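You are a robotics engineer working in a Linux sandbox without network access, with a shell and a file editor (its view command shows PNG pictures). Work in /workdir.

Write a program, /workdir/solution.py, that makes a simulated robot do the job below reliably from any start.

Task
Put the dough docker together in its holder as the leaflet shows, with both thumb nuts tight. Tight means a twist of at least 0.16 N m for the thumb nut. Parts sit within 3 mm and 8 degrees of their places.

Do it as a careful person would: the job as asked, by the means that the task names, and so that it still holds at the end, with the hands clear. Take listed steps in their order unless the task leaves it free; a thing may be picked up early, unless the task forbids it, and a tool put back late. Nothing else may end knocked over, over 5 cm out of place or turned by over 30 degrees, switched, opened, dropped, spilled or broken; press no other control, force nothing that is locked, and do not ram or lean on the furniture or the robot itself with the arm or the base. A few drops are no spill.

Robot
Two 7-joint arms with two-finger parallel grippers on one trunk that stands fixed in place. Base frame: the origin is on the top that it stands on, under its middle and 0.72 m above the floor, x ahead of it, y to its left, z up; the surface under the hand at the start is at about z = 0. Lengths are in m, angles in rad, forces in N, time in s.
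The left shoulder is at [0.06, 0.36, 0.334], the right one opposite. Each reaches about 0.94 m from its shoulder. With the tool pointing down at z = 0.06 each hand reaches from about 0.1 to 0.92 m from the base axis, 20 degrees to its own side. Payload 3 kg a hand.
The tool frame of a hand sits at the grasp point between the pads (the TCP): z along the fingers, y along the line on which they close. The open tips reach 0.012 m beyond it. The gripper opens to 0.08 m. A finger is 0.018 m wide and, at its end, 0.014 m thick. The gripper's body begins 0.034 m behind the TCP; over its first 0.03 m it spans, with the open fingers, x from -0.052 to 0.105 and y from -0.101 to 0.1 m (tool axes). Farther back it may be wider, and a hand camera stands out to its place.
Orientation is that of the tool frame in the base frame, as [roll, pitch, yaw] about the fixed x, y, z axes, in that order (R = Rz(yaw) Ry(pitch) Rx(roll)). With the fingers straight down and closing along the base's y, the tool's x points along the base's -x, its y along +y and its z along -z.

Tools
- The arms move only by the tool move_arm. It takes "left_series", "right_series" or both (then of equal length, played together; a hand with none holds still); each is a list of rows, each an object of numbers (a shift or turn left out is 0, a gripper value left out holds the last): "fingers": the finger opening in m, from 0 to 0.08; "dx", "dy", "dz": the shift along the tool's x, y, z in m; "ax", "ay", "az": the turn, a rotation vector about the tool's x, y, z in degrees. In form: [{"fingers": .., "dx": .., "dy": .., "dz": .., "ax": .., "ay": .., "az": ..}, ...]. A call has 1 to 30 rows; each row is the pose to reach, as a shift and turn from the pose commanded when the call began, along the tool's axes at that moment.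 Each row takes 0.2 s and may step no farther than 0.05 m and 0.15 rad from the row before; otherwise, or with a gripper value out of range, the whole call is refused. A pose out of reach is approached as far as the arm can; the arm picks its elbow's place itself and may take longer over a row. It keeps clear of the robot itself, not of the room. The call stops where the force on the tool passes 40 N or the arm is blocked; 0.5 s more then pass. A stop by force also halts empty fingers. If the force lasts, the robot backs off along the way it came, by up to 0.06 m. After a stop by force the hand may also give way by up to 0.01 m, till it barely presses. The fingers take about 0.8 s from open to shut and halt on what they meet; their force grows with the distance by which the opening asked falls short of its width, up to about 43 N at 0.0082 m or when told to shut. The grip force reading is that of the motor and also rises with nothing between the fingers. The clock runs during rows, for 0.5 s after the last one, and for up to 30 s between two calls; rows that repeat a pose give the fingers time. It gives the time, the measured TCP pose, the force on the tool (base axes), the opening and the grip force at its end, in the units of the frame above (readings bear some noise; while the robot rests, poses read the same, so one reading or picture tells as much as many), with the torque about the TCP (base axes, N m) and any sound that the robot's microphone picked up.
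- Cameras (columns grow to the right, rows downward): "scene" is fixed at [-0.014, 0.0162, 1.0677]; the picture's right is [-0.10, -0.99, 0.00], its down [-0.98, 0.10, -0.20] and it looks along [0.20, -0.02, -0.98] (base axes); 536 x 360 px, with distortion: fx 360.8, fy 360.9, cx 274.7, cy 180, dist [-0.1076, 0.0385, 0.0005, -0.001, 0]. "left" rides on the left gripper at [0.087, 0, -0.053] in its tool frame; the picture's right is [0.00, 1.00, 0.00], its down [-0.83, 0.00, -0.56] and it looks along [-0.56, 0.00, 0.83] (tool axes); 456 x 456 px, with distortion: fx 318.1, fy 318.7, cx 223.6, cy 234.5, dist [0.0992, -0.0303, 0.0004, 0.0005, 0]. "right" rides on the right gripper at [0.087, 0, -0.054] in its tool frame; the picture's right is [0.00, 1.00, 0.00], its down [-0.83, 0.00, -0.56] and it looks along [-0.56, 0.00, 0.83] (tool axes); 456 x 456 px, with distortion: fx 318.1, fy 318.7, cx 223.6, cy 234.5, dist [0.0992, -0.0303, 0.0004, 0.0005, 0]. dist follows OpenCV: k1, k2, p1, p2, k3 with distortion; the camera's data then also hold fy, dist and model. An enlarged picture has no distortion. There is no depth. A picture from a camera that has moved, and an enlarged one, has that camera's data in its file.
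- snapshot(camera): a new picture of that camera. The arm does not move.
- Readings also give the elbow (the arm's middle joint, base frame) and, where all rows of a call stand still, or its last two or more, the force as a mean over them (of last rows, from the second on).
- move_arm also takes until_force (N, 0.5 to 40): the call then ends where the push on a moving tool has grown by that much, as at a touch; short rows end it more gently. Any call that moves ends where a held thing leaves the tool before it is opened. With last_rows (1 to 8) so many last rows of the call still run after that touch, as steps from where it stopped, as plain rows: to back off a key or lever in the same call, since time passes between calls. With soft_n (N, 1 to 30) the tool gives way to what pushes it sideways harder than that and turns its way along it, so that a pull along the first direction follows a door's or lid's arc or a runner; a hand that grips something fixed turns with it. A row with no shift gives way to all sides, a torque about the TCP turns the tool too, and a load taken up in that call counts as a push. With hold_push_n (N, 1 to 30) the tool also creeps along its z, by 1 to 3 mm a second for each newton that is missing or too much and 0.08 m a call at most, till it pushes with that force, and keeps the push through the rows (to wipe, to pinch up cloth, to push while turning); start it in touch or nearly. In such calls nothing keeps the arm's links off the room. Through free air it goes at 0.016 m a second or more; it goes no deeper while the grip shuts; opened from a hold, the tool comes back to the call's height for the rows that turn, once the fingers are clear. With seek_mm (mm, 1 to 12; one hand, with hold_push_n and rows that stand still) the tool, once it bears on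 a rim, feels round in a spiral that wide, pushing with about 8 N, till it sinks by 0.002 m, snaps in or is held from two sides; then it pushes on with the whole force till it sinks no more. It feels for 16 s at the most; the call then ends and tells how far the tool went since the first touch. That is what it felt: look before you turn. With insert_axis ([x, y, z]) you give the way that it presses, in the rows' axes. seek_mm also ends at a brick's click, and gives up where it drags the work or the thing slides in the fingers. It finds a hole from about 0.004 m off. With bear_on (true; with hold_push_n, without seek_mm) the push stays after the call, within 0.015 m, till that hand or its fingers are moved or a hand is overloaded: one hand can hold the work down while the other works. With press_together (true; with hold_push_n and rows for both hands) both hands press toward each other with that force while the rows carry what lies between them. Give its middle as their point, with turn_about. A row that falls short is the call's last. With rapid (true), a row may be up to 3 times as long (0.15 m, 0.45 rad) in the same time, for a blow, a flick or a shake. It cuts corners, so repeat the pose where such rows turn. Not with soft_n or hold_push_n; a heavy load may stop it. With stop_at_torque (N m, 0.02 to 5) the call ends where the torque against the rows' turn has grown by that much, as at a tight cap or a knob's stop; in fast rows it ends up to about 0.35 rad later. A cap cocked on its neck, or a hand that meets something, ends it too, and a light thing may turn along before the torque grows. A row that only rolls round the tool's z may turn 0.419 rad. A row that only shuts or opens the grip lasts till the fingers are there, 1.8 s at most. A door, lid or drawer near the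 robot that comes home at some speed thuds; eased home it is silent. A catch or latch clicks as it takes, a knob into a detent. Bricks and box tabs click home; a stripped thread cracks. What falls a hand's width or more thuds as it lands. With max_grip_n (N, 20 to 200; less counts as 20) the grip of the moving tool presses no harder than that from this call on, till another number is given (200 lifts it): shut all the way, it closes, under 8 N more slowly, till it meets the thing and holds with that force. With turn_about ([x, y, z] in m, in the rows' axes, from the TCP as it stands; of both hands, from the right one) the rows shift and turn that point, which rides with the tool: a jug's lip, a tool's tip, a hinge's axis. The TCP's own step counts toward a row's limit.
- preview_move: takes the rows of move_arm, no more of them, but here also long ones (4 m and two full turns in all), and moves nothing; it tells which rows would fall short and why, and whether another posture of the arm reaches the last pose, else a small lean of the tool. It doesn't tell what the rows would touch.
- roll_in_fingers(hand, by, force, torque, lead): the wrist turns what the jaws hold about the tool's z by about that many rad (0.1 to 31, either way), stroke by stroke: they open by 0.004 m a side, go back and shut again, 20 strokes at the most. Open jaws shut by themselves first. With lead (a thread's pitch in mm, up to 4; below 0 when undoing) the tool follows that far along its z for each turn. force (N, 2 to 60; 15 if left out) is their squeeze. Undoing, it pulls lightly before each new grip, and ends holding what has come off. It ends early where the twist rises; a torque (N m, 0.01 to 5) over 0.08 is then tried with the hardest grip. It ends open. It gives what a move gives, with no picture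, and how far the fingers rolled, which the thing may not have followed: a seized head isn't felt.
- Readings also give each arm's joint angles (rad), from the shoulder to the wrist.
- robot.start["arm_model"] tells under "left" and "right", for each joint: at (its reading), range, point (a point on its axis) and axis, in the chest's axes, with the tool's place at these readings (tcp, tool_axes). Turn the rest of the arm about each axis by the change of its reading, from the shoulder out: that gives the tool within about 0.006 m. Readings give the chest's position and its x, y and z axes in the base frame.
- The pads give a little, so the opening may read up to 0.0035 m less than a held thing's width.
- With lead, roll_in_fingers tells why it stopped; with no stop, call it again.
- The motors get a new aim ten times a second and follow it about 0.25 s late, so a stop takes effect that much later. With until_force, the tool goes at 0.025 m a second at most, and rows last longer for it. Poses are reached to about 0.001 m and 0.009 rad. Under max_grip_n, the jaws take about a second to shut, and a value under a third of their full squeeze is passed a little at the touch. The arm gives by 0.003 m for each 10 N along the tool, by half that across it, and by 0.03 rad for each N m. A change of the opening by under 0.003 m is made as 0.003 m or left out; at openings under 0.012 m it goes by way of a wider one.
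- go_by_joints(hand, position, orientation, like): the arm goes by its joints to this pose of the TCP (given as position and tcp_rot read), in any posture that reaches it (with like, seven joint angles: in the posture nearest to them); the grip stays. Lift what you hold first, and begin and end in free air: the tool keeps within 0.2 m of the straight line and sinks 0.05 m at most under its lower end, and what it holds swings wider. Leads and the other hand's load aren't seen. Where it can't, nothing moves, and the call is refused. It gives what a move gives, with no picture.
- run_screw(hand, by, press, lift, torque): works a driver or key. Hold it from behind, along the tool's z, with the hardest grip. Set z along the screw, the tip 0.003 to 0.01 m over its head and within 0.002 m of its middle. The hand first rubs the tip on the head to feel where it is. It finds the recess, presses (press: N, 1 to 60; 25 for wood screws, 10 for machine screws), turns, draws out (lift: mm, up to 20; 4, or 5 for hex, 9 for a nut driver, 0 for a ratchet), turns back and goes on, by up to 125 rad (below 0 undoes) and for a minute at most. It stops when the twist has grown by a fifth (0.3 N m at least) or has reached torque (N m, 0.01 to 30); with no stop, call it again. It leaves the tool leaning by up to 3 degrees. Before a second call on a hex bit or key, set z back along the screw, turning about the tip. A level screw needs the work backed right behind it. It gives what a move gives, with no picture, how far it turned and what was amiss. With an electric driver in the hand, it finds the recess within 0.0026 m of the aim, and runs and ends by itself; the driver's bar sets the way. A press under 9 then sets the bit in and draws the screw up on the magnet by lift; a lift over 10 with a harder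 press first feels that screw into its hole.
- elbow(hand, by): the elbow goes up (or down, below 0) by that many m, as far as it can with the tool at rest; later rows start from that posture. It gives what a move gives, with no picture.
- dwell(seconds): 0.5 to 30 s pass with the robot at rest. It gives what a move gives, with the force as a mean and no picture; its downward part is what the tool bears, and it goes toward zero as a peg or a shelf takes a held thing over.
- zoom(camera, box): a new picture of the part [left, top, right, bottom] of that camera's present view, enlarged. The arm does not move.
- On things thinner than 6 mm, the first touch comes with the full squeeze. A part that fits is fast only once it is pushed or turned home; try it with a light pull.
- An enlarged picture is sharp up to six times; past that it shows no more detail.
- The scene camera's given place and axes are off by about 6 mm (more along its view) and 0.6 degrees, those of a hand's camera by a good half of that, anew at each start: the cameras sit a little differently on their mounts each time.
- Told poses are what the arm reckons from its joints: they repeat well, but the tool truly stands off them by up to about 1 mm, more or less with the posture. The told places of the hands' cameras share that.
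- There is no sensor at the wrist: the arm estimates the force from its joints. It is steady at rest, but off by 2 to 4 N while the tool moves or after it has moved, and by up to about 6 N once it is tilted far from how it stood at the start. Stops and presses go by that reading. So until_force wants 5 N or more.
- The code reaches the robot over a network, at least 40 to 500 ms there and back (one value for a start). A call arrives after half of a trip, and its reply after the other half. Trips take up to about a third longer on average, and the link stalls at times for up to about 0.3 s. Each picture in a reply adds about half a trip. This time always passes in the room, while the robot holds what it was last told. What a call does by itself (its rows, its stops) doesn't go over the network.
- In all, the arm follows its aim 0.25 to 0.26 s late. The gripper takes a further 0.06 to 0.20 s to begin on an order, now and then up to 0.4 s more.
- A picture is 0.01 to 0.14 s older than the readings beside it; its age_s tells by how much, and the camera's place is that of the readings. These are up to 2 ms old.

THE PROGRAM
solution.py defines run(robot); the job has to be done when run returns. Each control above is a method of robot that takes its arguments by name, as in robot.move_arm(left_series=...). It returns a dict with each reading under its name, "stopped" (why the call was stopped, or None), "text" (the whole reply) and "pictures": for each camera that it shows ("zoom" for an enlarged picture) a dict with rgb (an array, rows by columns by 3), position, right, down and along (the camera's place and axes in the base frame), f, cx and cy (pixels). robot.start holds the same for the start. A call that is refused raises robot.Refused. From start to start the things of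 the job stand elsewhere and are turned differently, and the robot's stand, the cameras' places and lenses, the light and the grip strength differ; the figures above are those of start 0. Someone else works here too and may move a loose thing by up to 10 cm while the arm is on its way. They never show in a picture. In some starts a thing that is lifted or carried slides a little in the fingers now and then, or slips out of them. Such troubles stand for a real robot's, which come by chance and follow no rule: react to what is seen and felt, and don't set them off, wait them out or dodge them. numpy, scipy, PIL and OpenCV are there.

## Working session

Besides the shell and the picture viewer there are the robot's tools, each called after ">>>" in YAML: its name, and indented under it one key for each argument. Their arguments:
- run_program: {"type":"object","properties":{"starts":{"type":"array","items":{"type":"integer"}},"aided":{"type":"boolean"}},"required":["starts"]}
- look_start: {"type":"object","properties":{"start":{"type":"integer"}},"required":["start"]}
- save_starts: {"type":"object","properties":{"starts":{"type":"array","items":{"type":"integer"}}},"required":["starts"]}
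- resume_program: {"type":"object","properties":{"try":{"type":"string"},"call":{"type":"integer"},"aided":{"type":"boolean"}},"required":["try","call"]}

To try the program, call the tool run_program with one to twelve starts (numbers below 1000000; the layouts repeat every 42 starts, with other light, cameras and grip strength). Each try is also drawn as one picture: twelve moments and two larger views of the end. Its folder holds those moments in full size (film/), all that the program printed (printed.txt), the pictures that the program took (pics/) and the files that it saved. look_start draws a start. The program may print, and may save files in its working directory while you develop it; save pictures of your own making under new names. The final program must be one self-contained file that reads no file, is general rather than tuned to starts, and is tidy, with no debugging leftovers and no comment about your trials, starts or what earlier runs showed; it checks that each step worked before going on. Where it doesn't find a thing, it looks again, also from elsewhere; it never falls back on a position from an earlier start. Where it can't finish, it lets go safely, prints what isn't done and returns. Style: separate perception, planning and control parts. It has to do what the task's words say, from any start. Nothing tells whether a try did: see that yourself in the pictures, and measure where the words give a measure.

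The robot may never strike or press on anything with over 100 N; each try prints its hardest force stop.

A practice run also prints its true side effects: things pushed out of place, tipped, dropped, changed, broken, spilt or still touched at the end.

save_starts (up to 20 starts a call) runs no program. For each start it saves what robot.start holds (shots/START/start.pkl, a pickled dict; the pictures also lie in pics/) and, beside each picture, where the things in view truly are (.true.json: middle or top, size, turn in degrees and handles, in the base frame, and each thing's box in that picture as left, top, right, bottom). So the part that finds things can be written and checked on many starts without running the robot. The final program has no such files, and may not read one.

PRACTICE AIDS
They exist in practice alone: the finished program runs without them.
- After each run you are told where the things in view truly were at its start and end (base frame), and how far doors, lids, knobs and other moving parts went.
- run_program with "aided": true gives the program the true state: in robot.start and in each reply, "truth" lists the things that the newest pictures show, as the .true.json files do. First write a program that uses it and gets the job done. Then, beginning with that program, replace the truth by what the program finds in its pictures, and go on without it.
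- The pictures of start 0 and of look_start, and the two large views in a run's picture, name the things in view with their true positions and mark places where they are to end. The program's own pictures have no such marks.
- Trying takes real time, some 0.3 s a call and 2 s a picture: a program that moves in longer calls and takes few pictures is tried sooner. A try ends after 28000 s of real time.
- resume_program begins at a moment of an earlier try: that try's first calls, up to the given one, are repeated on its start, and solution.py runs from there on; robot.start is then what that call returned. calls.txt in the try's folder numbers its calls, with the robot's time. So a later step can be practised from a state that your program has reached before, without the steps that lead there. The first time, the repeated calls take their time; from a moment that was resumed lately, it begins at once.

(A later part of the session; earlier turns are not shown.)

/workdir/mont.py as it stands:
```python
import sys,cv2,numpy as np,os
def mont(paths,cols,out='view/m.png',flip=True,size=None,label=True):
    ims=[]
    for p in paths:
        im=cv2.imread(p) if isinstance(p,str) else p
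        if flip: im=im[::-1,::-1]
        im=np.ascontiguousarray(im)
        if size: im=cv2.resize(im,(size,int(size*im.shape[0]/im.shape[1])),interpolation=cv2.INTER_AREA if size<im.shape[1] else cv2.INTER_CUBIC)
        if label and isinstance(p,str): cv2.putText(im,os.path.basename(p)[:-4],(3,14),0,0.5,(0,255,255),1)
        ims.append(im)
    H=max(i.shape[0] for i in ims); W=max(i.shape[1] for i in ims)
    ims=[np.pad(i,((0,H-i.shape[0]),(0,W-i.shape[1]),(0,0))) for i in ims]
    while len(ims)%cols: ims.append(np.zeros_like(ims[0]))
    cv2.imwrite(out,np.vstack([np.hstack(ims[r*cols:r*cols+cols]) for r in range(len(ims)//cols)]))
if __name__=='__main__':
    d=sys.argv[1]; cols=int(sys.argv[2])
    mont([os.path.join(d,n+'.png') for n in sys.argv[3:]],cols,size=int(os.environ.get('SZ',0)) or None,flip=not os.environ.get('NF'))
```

>>> run_program:
  starts: [0,15,18,27]
  aided: true

```text
start 0: the program ran to its end; ended at 42 s after 39 calls; force stops 0; side effects: none; picture: runs/012_start0/film.png
truly, at the start (base frame, m): brass collar middle [0.154, 0.058, 0.005], turned 38.0 degrees; pin wheel middle [0.239, 0.174, 0.005], turned 106.0 degrees; red spacer middle [0.131, 0.14, 0.005], turned -85.0 degrees; pin wheel middle [0.136, 0.244, 0.005], turned 179.0 degrees; red spacer middle [0.372, 0.076, 0.005], turned 97.0 degrees; pin wheel middle [0.326, 0.142, 0.005], turned -2.0 degrees; red spacer middle [0.409, -0.275, 0.005], turned 20.0 degrees; pin wheel middle [0.407, -0.135, 0.005], turned 64.0 degrees; red spacer middle [0.094, 0.059, 0.005], turned 17.0 degrees; pin wheel middle [0.463, 0.122, 0.005], turned -86.0 degrees; red spacer middle [0.227, -0.338, 0.005], turned -142.0 degrees; pin wheel middle [0.243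, 0.29, 0.005], turned 68.0 degrees; brass collar middle [0.134, -0.079, 0.005], turned 123.0 degrees; side plate middle [0.315, -0.106, 0.005], turned 147.0 degrees; thumb nut middle [0.193, -0.187, 0.008], turned -100.0 degrees; thumb nut middle [0.251, -0.089, 0.008], turned -168.0 degrees
truly, at the end (base frame, m): brass collar middle [0.154, 0.058, 0.005], turned 38.0 degrees; pin wheel middle [0.239, 0.174, 0.005], turned 106.0 degrees; red spacer middle [0.131, 0.14, 0.005], turned -85.0 degrees; pin wheel middle [0.136, 0.244, 0.005], turned 179.0 degrees; red spacer middle [0.372, 0.076, 0.005], turned 97.0 degrees; pin wheel middle [0.326, 0.142, 0.005], turned -2.0 degrees; red spacer middle [0.409, -0.275, 0.005], turned 20.0 degrees; pin wheel middle [0.407, -0.135, 0.005], turned 64.0 degrees; red spacer middle [0.094, 0.059, 0.005], turned 17.0 degrees; pin wheel middle [0.463, 0.122, 0.005], turned -86.0 degrees; red spacer middle [0.227, -0.338, 0.005], turned -142.0 degrees; pin wheel middle [0.243, 0.29, 0.005], turned 68.0 degrees; brass collar middle [0.134, -0.079, 0.005], turned 123.0 degrees; side plate middle [0.315, -0.106, 0.005], turned 147.0 degrees; thumb nut middle [0.193, -0.187, 0.008], turned -100.0 degrees; thumb nut middle [0.251, -0.089, 0.008], turned -168.0 degrees
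31  0.18  2.31  0.41  1.54  0.67] real 1.7
go right [ 0.3131 -0.04    0.3601] err [ 0.  -0.5  0.6] [ 0.08  0.19 -0.14] stop None t 15.7 F [-0.1, 1.6, 2.5] w 0.0799 q [0.576, -0.211, 0.145, 2.21, 0.367, 1.559, 0.63] real 0.9 []
go right [0.2681 0.005  0.3601] err [-1.  -0.4 -0.5] [-0.08 -0.49  0.37] stop None t 17.1 F [0.3, 0.6, 1.8] w 0.0799 q [0.634, -0.216, 0.223, 2.22, 0.422, 1.506, 0.731] real 0.8 []
jgo right [ 0.25 -0.68  0.48] err [-0.5 -0.4  0.2] [ 0.3  -0.06  0.03] stop None t 21.4 q [-1.237, -0.592, 0.147, 2.251, 0.086, 1.48, -0.077] like [-1.29 -0.6   0.19  2.25  0.11  1.48 -0.1 ] real 4.0
jgo left [ 0.4897 -0.02    0.3756] err [-0.1 -0.7  0.3] [ 0.02 -0.22  0.2 ] stop None t 25.8 q [0.785, 0.18, -0.126, 1.696, 0.18, 1.475, 0.627] like [ 0.85  0.18 -0.19  1.69  0.19  1.48  0.61] real 3.4
go left [ 0.5347 -0.02    0.3756] err [-0.   0.5 -0.5] [-0.02  0.3  -0.31] stop None t 27.2 F [0.6, -0.7, -0.3] w 0.0799 q [0.805, 0.311, -0.215, 1.52, 0.213, 1.545, 0.557] real 1.2 []
go left [0.4897 0.025  0.3756] err [-0.7 -0.5 -0.9] [-0.02 -0.1   0.33] stop None t 28.6 F [1.5, -0.7, -0.8] w 0.0799 q [0.817, 0.094, -0.216, 1.81, 0.169, 1.456, 0.567] real 1.2 []
jgo left [0.4897 0.22   0.3756] err [-0.3  0.2  0.1] [-0.37 -0.1  -0.22] stop None t 30.9 q [0.195, -0.168, 0.08, 2.107, 0.089, 1.45, 0.248] like [ 0.2  -0.16  0.08  2.1   0.08  1.45  0.26] real 2.0
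go left [0.5347 0.22   0.3756] err [ 0.9  0.3 -0.3] [0.2  0.01 0.27] stop None t 32.2 F [0.6, -1.0, -2.0] w 0.0799 q [0.185, -0.028, 0.073, 1.951, 0.066, 1.475, 0.248] real 0.9 []
go left [0.4897 0.265  0.3756] err [-1.2  0.4  0.7] [0.09 0.01 0.3 ] stop None t 33.7 F [1.6, -1.8, -0.2] w 0.0799 q [0.155, -0.199, 0.038, 2.138, 0.056, 1.461, 0.183] real 1.3 []
jgo left [0.2681 0.22   0.3601] err [-0.4 -0.1  0.1] [ 0.08 -0.09  0.16] stop None t 35.7 q [0.328, -0.653, 0.075, 2.573, 0.232, 1.71, 0.354] like [ 0.33 -0.65  0.08  2.57  0.23  1.71  0.35] real 1.5
go left [0.3131 0.22   0.3601] err [ 0.7 -0.1 -0.3] [-0.02  0.08 -0.42] stop None t 37.1 F [-0.4, -1.8, -1.5] w 0.0799 q [0.307, -0.501, 0.054, 2.463, 0.197, 1.679, 0.314] real 1.2 []
go left [0.2681 0.265  0.3601] err [-0.9  0.4 -0.2] [-0.18 -0.03  0.31] stop None t 38.4 F [0.2, -2.6, -1.4] w 0.0799 q [0.276, -0.707, 0.009, 2.608, 0.152, 1.744, 0.272] real 1.2 []
jgo left [0.25 0.68 0.48] err [-0.1  0.1  0.3] [-0.05 -0.08  0.08] stop None t 42.2 q [-1.237, -0.595, 0.148, 2.255, 0.086, 1.477, -0.073] like [-1.29 -0.6   0.19  2.25  0.11  1.48 -0.1 ] real 3.0

start 15: the program ran to its end; ended at 69 s after 61 calls; force stops 0; side effects: none; picture: runs/012_start15/film.png
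truly, at the start (base frame, m): pin wheel middle [0.298, -0.036, 0.005], turned -102.0 degrees; red spacer middle [0.316, -0.301, 0.005], turned -41.0 degrees; red spacer middle [0.353, -0.468, 0.005], turned -45.0 degrees; pin wheel middle [0.173, -0.263, 0.005], turned 148.0 degrees; red spacer middle [0.399, -0.416, 0.005], turned 142.0 degrees; pin wheel middle [0.272, 0.07, 0.005], turned 118.0 degrees; red spacer middle [0.393, -0.071, 0.005], turned 82.0 degrees; pin wheel middle [0.491, -0.048, 0.005], turned -62.0 degrees; red spacer middle [0.433, -0.223, 0.005], turned 90.0 degrees; pin wheel middle [0.449, 0.079, 0.005], turned -179.0 degrees; brass collar middle [0.411, -0.354, 0.005], turned 22.0 degrees; side plate middle [0.367, -0.251, 0.005], turned 87.0 degrees; thumb nut middle [0.27, -0.245, 0.008], turned -51.0 degrees; thumb nut middle [0.35, -0.352, 0.008], turned -161.0 degrees; docker frame middle [0.374, -0.13, 0.086], turned -90.0 degrees; docker leaflet middle [0.599, -0.338, 0.12], turned -90.0 degrees
truly, at the end (base frame, m): pin wheel middle [0.298, -0.036, 0.005], turned -102.0 degrees; red spacer middle [0.316, -0.301, 0.005], turned -41.0 degrees; red spacer middle [0.353, -0.468, 0.005], turned -45.0 degrees; pin wheel middle [0.173, -0.263, 0.005], turned 148.0 degrees; red spacer middle [0.399, -0.416, 0.005], turned 142.0 degrees; pin wheel middle [0.272, 0.07, 0.005], turned 118.0 degrees; red spacer middle [0.393, -0.071, 0.005], turned 82.0 degrees; red spacer middle [0.433, -0.223, 0.005], turned 90.0 degrees; pin wheel middle [0.449, 0.079, 0.005], turned -179.0 degrees; brass collar middle [0.411, -0.354, 0.005], turned 22.0 degrees; side plate middle [0.367, -0.251, 0.005], turned 87.0 degrees; thumb nut middle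 [0.27, -0.245, 0.008], turned -51.0 degrees; thumb nut middle [0.35, -0.352, 0.008], turned -161.0 degrees
l 4.2
go left [ 0.5347 -0.02    0.3756] err [-0.   0.4 -0.1] [-0.03 -0.1  -0.37] stop None t 42.6 F [-2.9, -1.8, 0.6] w 0.0801 q [0.787, 0.305, -0.192, 1.524, 0.202, 1.538, 0.56] real 0.9 []
go left [0.4897 0.025  0.3756] err [-0.4 -0.5 -0.1] [0.09 0.01 0.18] stop None t 44.1 F [-0.2, -3.5, -0.2] w 0.0801 q [0.796, 0.098, -0.194, 1.805, 0.166, 1.463, 0.567] real 1.1 []
jgo left [0.4897 0.22   0.3756] err [ 0.3  0.  -0.2] [-0.2   0.01 -0.15] stop None t 46.7 q [0.215, -0.164, 0.065, 2.103, 0.084, 1.454, 0.251] like [ 0.2  -0.16  0.08  2.1   0.08  1.45  0.26] real 2.1
go left [0.5347 0.22   0.3756] err [-0.2  0.8  0.5] [ 0.31 -0.1   0.3 ] stop None t 47.9 F [-1.9, -3.0, 0.4] w 0.0801 q [0.204, -0.033, 0.056, 1.955, 0.065, 1.473, 0.251] real 0.8 []
go left [0.4897 0.265  0.3756] err [-0.4 -0.7  0.2] [-0.31  0.01 -0.24] stop None t 49.3 F [-0.5, -3.4, -0.2] w 0.0801 q [0.173, -0.197, 0.021, 2.138, 0.058, 1.457, 0.175] real 1.3 []
jgo left [0.2681 0.22   0.3601] err [-0.1  0.  -0.1] [ 0.08 -0.21 -0.14] stop None t 51.4 q [0.328, -0.651, 0.077, 2.573, 0.229, 1.71, 0.349] like [ 0.33 -0.65  0.08  2.57  0.23  1.71  0.35] real 1.3
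go left [0.3131 0.22   0.3601] err [ 0.3 -0.2 -0.7] [0.08 0.08 0.33] stop None t 52.9 F [-3.2, -3.5, -0.8] w 0.0801 q [0.305, -0.504, 0.056, 2.464, 0.201, 1.679, 0.325] real 0.8 []
go left [0.2681 0.265  0.3601] err [ 0.2  0.7 -0. ] [-0.53  0.08 -0.07] stop None t 54.3 F [-0.8, -4.6, 1.3] w 0.0801 q [0.276, -0.703, 0.005, 2.606, 0.152, 1.745, 0.264] real 1.2 []
{'name': 'docker frame', 'centre': [0.374, -0.13, 0.086], 'size': [0.028, 0.215, 0.153], 'yaw': -90.0, 'tilt': 0, 'foot_top_z': [0.01, 0.163]}
jgo left [ 0.3199 -0.13    0.2771] err [-0.   0.2 -0.2] [-0.09  0.11  0.12] stop None t 57.3 q [1.037, 0.182, -0.047, 1.962, 0.321, 1.213, 0.845] like [ 1.03  0.18 -0.04  1.96  0.32  1.21  0.85] real 2.6
jgo left [ 0.31   -0.1368  0.2254] err [-0.1  0.1  0.1] [-0.14  0.02 -0.31] stop None t 60.0 q [1.056, 0.155, 0.051, 2.164, -0.007, 0.82, 0.058] like [ 1.1   0.16  0.    2.16 -0.    0.82  0.06] real 1.7
jgo left [ 0.3011 -0.136   0.2254] err [ 0.  -0.1  0.1] [ 0.15 -0.   -0.1 ] stop None t 63.3 q [0.951, 0.147, 0.169, 2.178, -0.035, 0.82, -1.127] like [ 1.02  0.15  0.1   2.18 -0.02  0.82 -1.14] real 2.2
REFUSED it found no way there; nothing moved
jgo left [0.25 0.68 0.48] err [ 0.2 -0.2 -0.2] [ 0.05 -0.26 -0.21] stop None t 69.0 q [-1.236, -0.597, 0.147, 2.258, 0.086, 1.473, -0.079] like [-1.29 -0.6   0.19  2.26  0.11  1.48 -0.1 ] real 4.0

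start 18: the program ran to its end; ended at 49 s after 39 calls; force stops 0; side effects: none; picture: runs/012_start18/film.png
truly, at the start (base frame, m): brass collar middle [0.321, -0.028, 0.005], turned 140.0 degrees; pin wheel middle [0.294, 0.182, 0.005], turned 134.0 degrees; red spacer middle [0.443, -0.094, 0.005], turned -22.0 degrees; pin wheel middle [0.253, 0.299, 0.005], turned 168.0 degrees; red spacer middle [0.335, 0.255, 0.005], turned 154.0 degrees; pin wheel middle [0.088, 0.111, 0.005], turned 95.0 degrees; red spacer middle [0.096, -0.014, 0.005], turned -83.0 degrees; pin wheel middle [0.42, 0.284, 0.005], turned 157.0 degrees; red spacer middle [0.255, -0.02, 0.005], turned -34.0 degrees; pin wheel middle [0.524, 0.237, 0.005], turned -95.0 degrees; red spacer middle [0.467, -0.21, 0.005], turned -42.0 degrees; pin wheel middle [0.185, 0.145, 0.005], turned -35.0 degrees; brass collar middle [0.447, 0.174, 0.005], turned 113.0 degrees; side plate middle [0.234, -0.256, 0.005], turned 44.0 degrees; thumb nut middle [0.243, -0.148, 0.008], turned -151.0 degrees; thumb nut middle [0.404, -0.167, 0.008], turned -159.0 degrees
truly, at the end (base frame, m): brass collar middle [0.321, -0.028, 0.005], turned 140.0 degrees; pin wheel middle [0.294, 0.182, 0.005], turned 134.0 degrees; red spacer middle [0.443, -0.094, 0.005], turned -22.0 degrees; pin wheel middle [0.253, 0.299, 0.005], turned 168.0 degrees; red spacer middle [0.335, 0.255, 0.005], turned 154.0 degrees; pin wheel middle [0.088, 0.111, 0.005], turned 95.0 degrees; red spacer middle [0.096, -0.014, 0.005], turned -83.0 degrees; pin wheel middle [0.42, 0.284, 0.005], turned 157.0 degrees; red spacer middle [0.255, -0.02, 0.005], turned -34.0 degrees; pin wheel middle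 [0.524, 0.237, 0.005], turned -95.0 degrees; red spacer middle [0.467, -0.21, 0.005], turned -42.0 degrees; pin wheel middle [0.185, 0.145, 0.005], turned -35.0 degrees; brass collar middle [0.447, 0.174, 0.005], turned 113.0 degrees; side plate middle [0.234, -0.256, 0.005], turned 44.0 degrees; thumb nut middle [0.243, -0.148, 0.008], turned -151.0 degrees; thumb nut middle [0.404, -0.167, 0.008], turned -159.0 degrees
7] like [ 0.6  -0.31  0.18  2.31  0.41  1.54  0.67] real 2.1
go right [ 0.3131 -0.04    0.3601] err [-0.2  0.3  0.2] [ 0.08  0.08 -0.14] stop None t 19.6 F [-0.6, -0.3, -3.8] w 0.08 q [0.579, -0.211, 0.143, 2.21, 0.365, 1.555, 0.632] real 1.0 []
go right [0.2681 0.005  0.3601] err [ 0.4 -0.4 -0.1] [-0.08  0.02  0.37] stop None t 21.9 F [2.1, -3.2, -2.1] w 0.08 q [0.635, -0.211, 0.22, 2.213, 0.424, 1.513, 0.728] real 1.7 []
jgo right [ 0.25 -0.68  0.48] err [ 0.7 -0.3  0.3] [ 0.3  -0.06  0.21] stop None t 26.5 q [-1.236, -0.59, 0.148, 2.251, 0.087, 1.48, -0.077] like [-1.29 -0.6   0.19  2.25  0.11  1.48 -0.1 ] real 3.1
jgo left [ 0.4897 -0.02    0.3756] err [-0.3 -0.4  0.3] [0.03 0.07 0.2 ] stop None t 30.9 q [0.801, 0.183, -0.145, 1.693, 0.187, 1.482, 0.621] like [ 0.85  0.18 -0.19  1.69  0.19  1.48  0.61] real 5.0
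go left [ 0.5347 -0.02    0.3756] err [0.2 0.1 0.3] [-0.02  0.07 -0.43] stop None t 32.5 F [0.8, 2.8, -0.5] w 0.08 q [0.756, 0.307, -0.155, 1.518, 0.194, 1.541, 0.567] real 0.9 []
go left [0.4897 0.025  0.3756] err [-0.9  0.1 -0.7] [ 0.09 -0.33  0.18] stop None t 34.1 F [-0.2, 1.1, -0.5] w 0.08 q [0.763, 0.091, -0.159, 1.813, 0.159, 1.454, 0.571] real 1.1 []
jgo left [0.4897 0.22   0.3756] err [ 0.3  0.2 -0.1] [ 0.03 -0.1  -0.04] stop None t 36.8 q [0.211, -0.164, 0.068, 2.103, 0.082, 1.452, 0.257] like [ 0.2  -0.16  0.08  2.1   0.08  1.45  0.26] real 2.3
go left [0.5347 0.22   0.3756] err [-0.4  0.  -0.3] [ 0.09  0.01 -0.11] stop None t 38.1 F [0.5, 1.3, 1.2] w 0.08 q [0.201, -0.031, 0.059, 1.955, 0.068, 1.473, 0.243] real 0.9 []
go left [0.4897 0.265  0.3756] err [-0.7  0.1  0.6] [-0.09 -0.22 -0.07] stop None t 39.7 F [0.3, 0.7, -0.4] w 0.08 q [0.169, -0.201, 0.024, 2.14, 0.056, 1.456, 0.178] real 1.2 []
jgo left [0.2681 0.22   0.3601] err [-0.2 -0.4  0.2] [-0.18 -0.21 -0.1 ] stop None t 42.1 q [0.328, -0.654, 0.075, 2.573, 0.232, 1.709, 0.347] like [ 0.33 -0.65  0.08  2.57  0.23  1.71  0.35] real 1.8
go left [0.3131 0.22   0.3601] err [ 0.8  1.  -0.1] [0.18 0.37 0.27] stop None t 43.6 F [0.0, 2.4, 0.5] w 0.08 q [0.304, -0.499, 0.054, 2.461, 0.199, 1.682, 0.323] real 1.1 []
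go left [0.2681 0.265  0.3601] err [-0.9 -0.8 -0. ] [-0.08 -0.32 -0.05] stop None t 45.2 F [1.8, 2.0, -0.4] w 0.08 q [0.278, -0.709, 0.012, 2.609, 0.15, 1.742, 0.272] real 1.0 []
jgo left [0.25 0.68 0.48] err [-0.6  0.5 -0.4] [-0.24  0.04  0.19] stop None t 49.2 q [-1.237, -0.592, 0.148, 2.253, 0.084, 1.478, -0.072] like [-1.29 -0.6   0.19  2.26  0.11  1.48 -0.1 ] real 2.8

start 27: the program ran to its end; ended at 41 s after 39 calls; force stops 0; side effects: none; picture: runs/012_start27/film.png
truly, at the start (base frame, m): brass collar middle [0.264, -0.148, 0.005], turned 178.0 degrees; pin wheel middle [0.136, 0.216, 0.005], turned 162.0 degrees; pin wheel middle [0.156, 0.12, 0.005], turned 159.0 degrees; red spacer middle [0.18, -0.251, 0.005], turned -147.0 degrees; pin wheel middle [0.389, -0.26, 0.005], turned -140.0 degrees; red spacer middle [0.363, -0.373, 0.005], turned -158.0 degrees; pin wheel middle [0.379, 0.171, 0.005], turned 142.0 degrees; red spacer middle [0.169, -0.143, 0.005], turned -32.0 degrees; pin wheel middle [0.493, 0.228, 0.005], turned 140.0 degrees; red spacer middle [0.388, -0.112, 0.005], turned 107.0 degrees; pin wheel middle [0.526, 0.038, 0.005], turned 95.0 degrees; brass collar middle [0.414, -0.156, 0.005], turned -75.0 degrees; side plate middle [0.276, -0.224, 0.005], turned 178.0 degrees; thumb nut middle [0.367, 0.098, 0.008], turned 6.0 degrees; thumb nut middle [0.471, -0.196, 0.008], turned 131.0 degrees; docker frame middle [0.374, -0.03, 0.086], turned -90.0 degrees
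truly, at the end (base frame, m): pin wheel middle [0.136, 0.216, 0.005], turned 162.0 degrees; pin wheel middle [0.156, 0.12, 0.005], turned 159.0 degrees; red spacer middle [0.18, -0.251, 0.005], turned -147.0 degrees; pin wheel middle [0.389, -0.26, 0.005], turned -140.0 degrees; red spacer middle [0.363, -0.373, 0.005], turned -158.0 degrees; pin wheel middle [0.379, 0.171, 0.005], turned 142.0 degrees; pin wheel middle [0.493, 0.228, 0.005], turned 140.0 degrees; red spacer middle [0.388, -0.112, 0.005], turned 107.0 degrees; pin wheel middle [0.526, 0.038, 0.005], turned 95.0 degrees; brass collar middle [0.414, -0.156, 0.005], turned -75.0 degrees; side plate middle [0.276, -0.224, 0.005], turned 178.0 degrees; thumb nut middle [0.367, 0.098, 0.008], turned 6.0 degrees; thumb nut middle [0.471, -0.196, 0.008], turned 131.0 degrees
43, 0.672] like [ 0.6  -0.31  0.18  2.31  0.41  1.54  0.67] real 2.0
go right [ 0.3131 -0.04    0.3601] err [0.3 0.  0.3] [ 0.38 -0.09 -0.01] stop None t 15.3 F [-0.8, -0.3, 0.3] w 0.08 q [0.571, -0.215, 0.148, 2.213, 0.367, 1.553, 0.625] real 1.1 []
go right [0.2681 0.005  0.3601] err [-0.7  0.6  0.4] [-0.28  0.2  -0.16] stop None t 16.6 F [-0.2, -2.2, 1.4] w 0.08 q [0.628, -0.211, 0.227, 2.213, 0.429, 1.517, 0.737] real 1.1 []
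jgo right [ 0.25 -0.68  0.48] err [-0.5 -0.3 -0.3] [ 0.11  0.04 -0.08] stop None t 20.8 q [-1.241, -0.593, 0.152, 2.255, 0.086, 1.477, -0.073] like [-1.29 -0.6   0.19  2.26  0.11  1.48 -0.1 ] real 3.7
jgo left [ 0.4897 -0.02    0.3756] err [-0.2 -0.5 -0.2] [-0.03  0.01  0.1 ] stop None t 25.2 q [0.812, 0.183, -0.155, 1.693, 0.187, 1.478, 0.62] like [ 0.85  0.18 -0.19  1.69  0.19  1.48  0.61] real 4.2
go left [ 0.5347 -0.02    0.3756] err [0.6 0.4 0.6] [-0.09  0.07  0.11] stop None t 26.4 F [0.9, 1.2, 0.6] w 0.08 q [0.764, 0.305, -0.168, 1.52, 0.199, 1.539, 0.572] real 1.1 []
go left [0.4897 0.025  0.3756] err [-0.3  0.8 -0.8] [ 0.31 -0.22 -0.4 ] stop None t 27.8 F [2.2, 0.9, 1.0] w 0.08 q [0.771, 0.094, -0.168, 1.808, 0.157, 1.459, 0.564] real 0.9 []
jgo left [0.4897 0.22   0.3756] err [-0.5  0.2 -0.2] [-0.09  0.18  0.  ] stop None t 30.1 q [0.208, -0.164, 0.07, 2.103, 0.086, 1.457, 0.255] like [ 0.2  -0.16  0.08  2.1   0.08  1.45  0.26] real 2.1
go left [0.5347 0.22   0.3756] err [ 1.1  0.2 -0.4] [0.09 0.01 0.01] stop None t 31.4 F [0.5, 1.5, 1.8] w 0.08 q [0.197, -0.028, 0.061, 1.951, 0.066, 1.473, 0.243] real 1.1 []
go left [0.4897 0.265  0.3756] err [-1.2 -0.7  0.4] [-0.03 -0.5  -0.03] stop None t 32.6 F [1.4, 2.0, 0.8] w 0.08 q [0.168, -0.204, 0.028, 2.145, 0.054, 1.45, 0.18] real 1.0 []
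jgo left [0.2681 0.22   0.3601] err [-0.3 -0.2  0.2] [-0.02 -0.21 -0.02] stop None t 34.7 q [0.328, -0.654, 0.077, 2.573, 0.232, 1.71, 0.351] like [ 0.33 -0.65  0.08  2.57  0.23  1.71  0.35] real 1.8
go left [0.3131 0.22   0.3601] err [ 1.   0.4 -0.4] [ 0.23  0.37 -0.04] stop None t 35.9 F [-0.5, 3.3, 0.1] w 0.08 q [0.305, -0.499, 0.056, 2.461, 0.197, 1.682, 0.319] real 1.0 []
go left [0.2681 0.265  0.3601] err [-0.8 -0.1 -0.3] [-0.23 -0.32  0.04] stop None t 37.2 F [1.5, 2.6, 1.6] w 0.08 q [0.276, -0.71, 0.01, 2.609, 0.152, 1.74, 0.269] real 1.1 []
jgo left [0.25 0.68 0.48] err [-0.2  0.2 -0.2] [-0.05 -0.08 -0.26] stop None t 40.8 q [-1.236, -0.595, 0.148, 2.257, 0.086, 1.475, -0.079] like [-1.29 -0.6   0.19  2.25  0.11  1.48 -0.1 ] real 2.8
```

```bash
cd /workdir; ls runs
```

```text
002_start1
005_start0
006_start0
007_start0
008_start0
009_start0
010_start0
011_start0
012_start0
012_start15
012_start18
012_start27
```

```bash
cd /workdir && python3 -c "
import pickle,cv2,numpy as np
from mont import mont
ims=[]
for s in (0,15,18,27):
    L=[l for l in pickle.load(open(f'runs/012_start{s}/log.pkl','rb'))['log'] if l['tag']=='survey']
    ims+=[L[i]['pic']['rgb'][:,:,::-1] for i in (0,3,6,9,12,15)]
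mont(ims,6,size=304)
"
```

```text
(no output)
```

View /workdir/view/m.png

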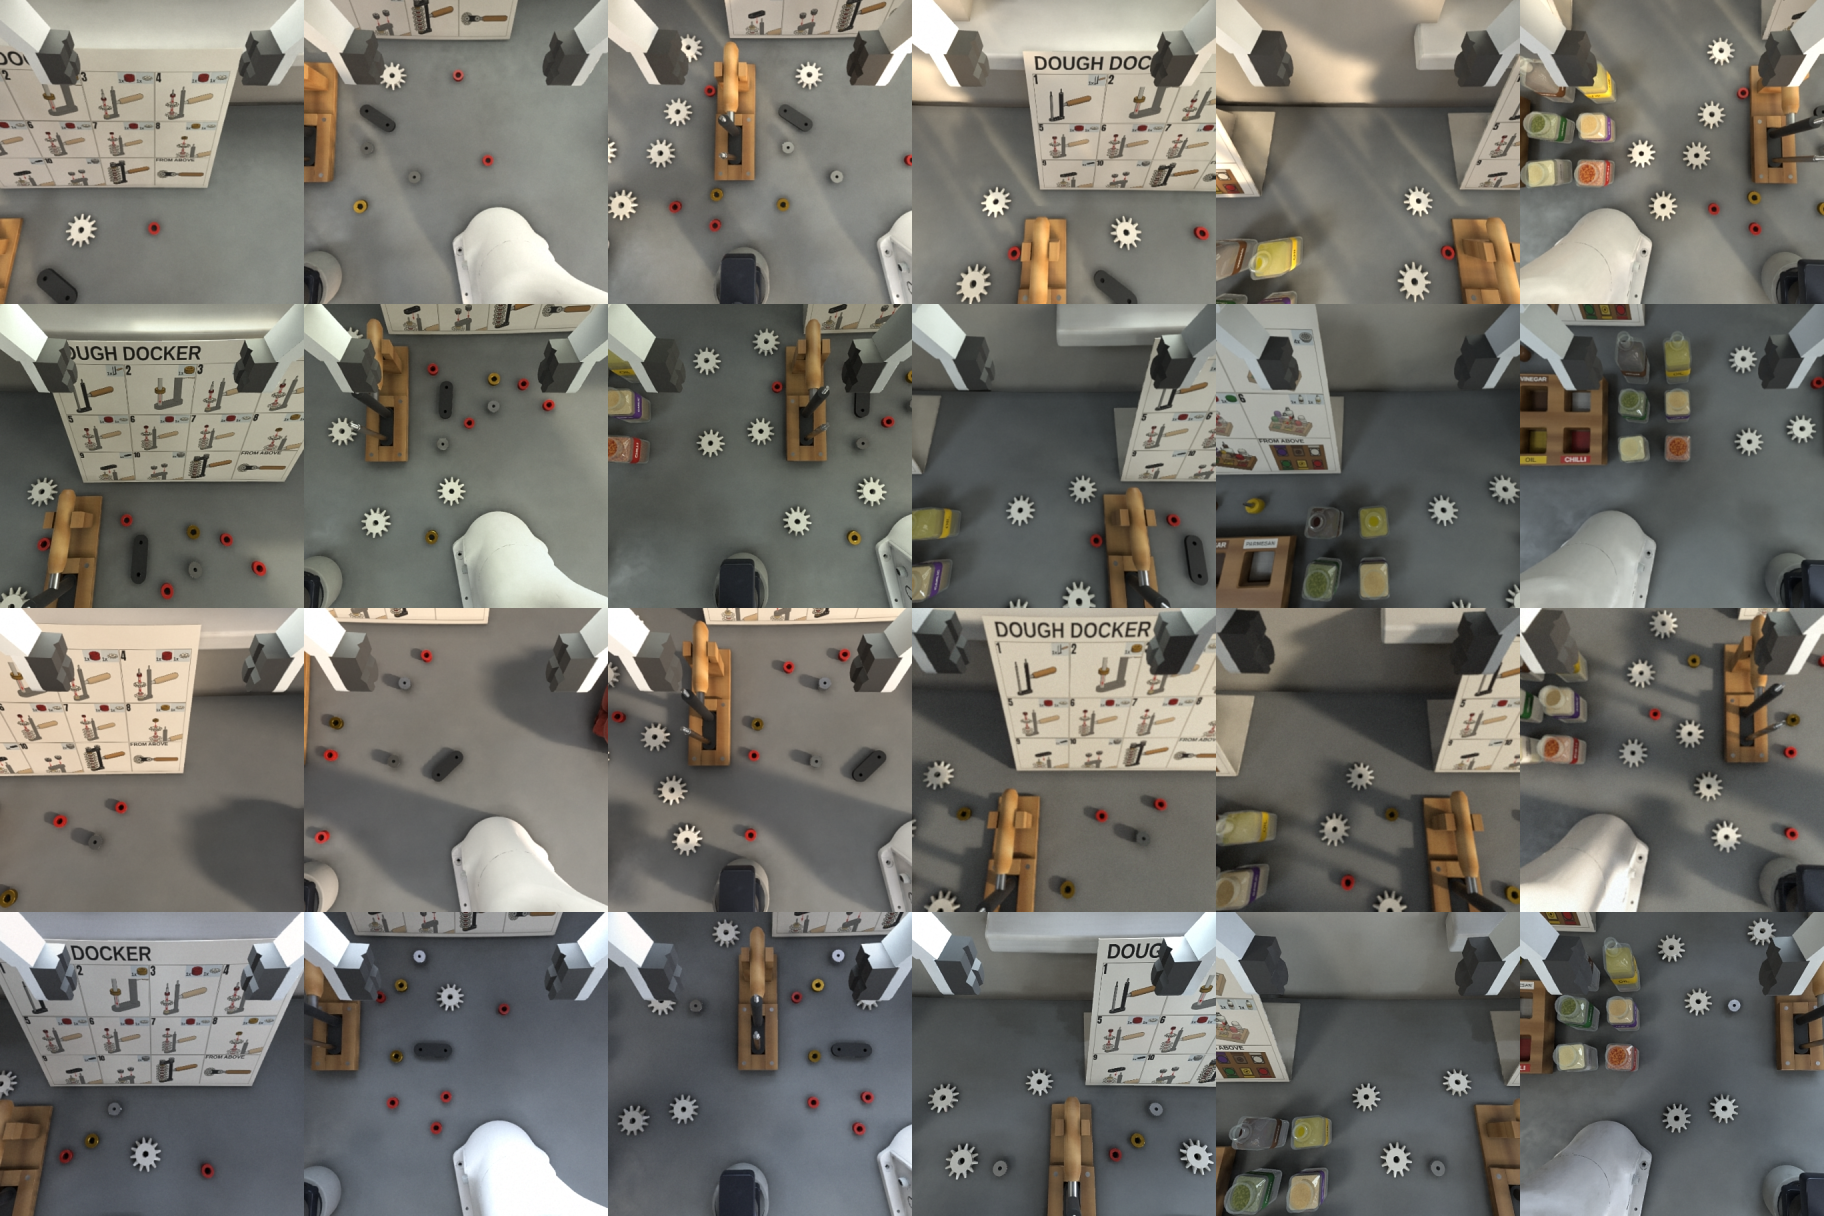

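```bash
cd /workdir && python3 -c "
import pickle,cv2,numpy as np
from scipy.spatial.transform import Rotation as Rot
for s in (0,15,18,27):
  L=pickle.load(open(f'runs/012_start{s}/log.pkl','rb'))['log']
  for h in('left','right'):
    D=[]
    for l in L:
        if l['hand']!=h: continue
        R=Rot.from_euler('xyz',l['r'][h+'_tcp_rot']).as_matrix(); p=l['pic']
        C=np.array([p['right'],p['down'],p['along']]).T
        N=np.array([[0,1,0],[-0.8268,0,-0.5625],[-0.5625,0,0.8268]]).T
        D.append(np.r_[1000*R.T@(p['position']-l['r'][h+'_position']),1000*Rot.from_matrix(R.T@C@N.T).as_rotvec()])
    D=np.array(D); print(s,h,np.round(D.mean(0),2),np.round(D.std(0),2))
"
```

```text
0 left [ 86.37   0.22 -53.85   1.54   1.67   0.23] [0.17 0.28 0.31 1.19 0.6  0.63]
0 right [ 86.79   0.44 -54.43   1.78   1.76   0.34] [0.26 0.25 0.28 1.42 1.53 0.59]
15 left [ 8.666e+01 -5.000e-01 -5.374e+01 -4.000e-02  1.070e+00 -1.090e+00] [0.27 0.26 0.21 1.15 1.3  1.23]
15 right [ 8.706e+01 -4.700e-01 -5.439e+01  3.000e-02  8.900e-01  2.000e-02] [0.49 0.42 0.27 1.97 0.93 1.12]
18 left [ 86.36   0.32 -53.78  -0.71   1.65   1.34] [0.2  0.3  0.3  1.   1.21 0.74]
18 right [ 86.85   0.67 -54.43  -0.68   0.98   1.25] [0.18 0.44 0.15 0.83 1.25 0.55]
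27 left [ 8.662e+01  2.100e-01 -5.387e+01 -9.800e-01  1.060e+00  1.000e-02] [0.27 0.14 0.22 0.57 1.94 0.66]
27 right [ 86.73   0.45 -54.31  -1.11   1.13   0.24] [0.29 0.12 0.24 1.08 1.02 0.74]
```

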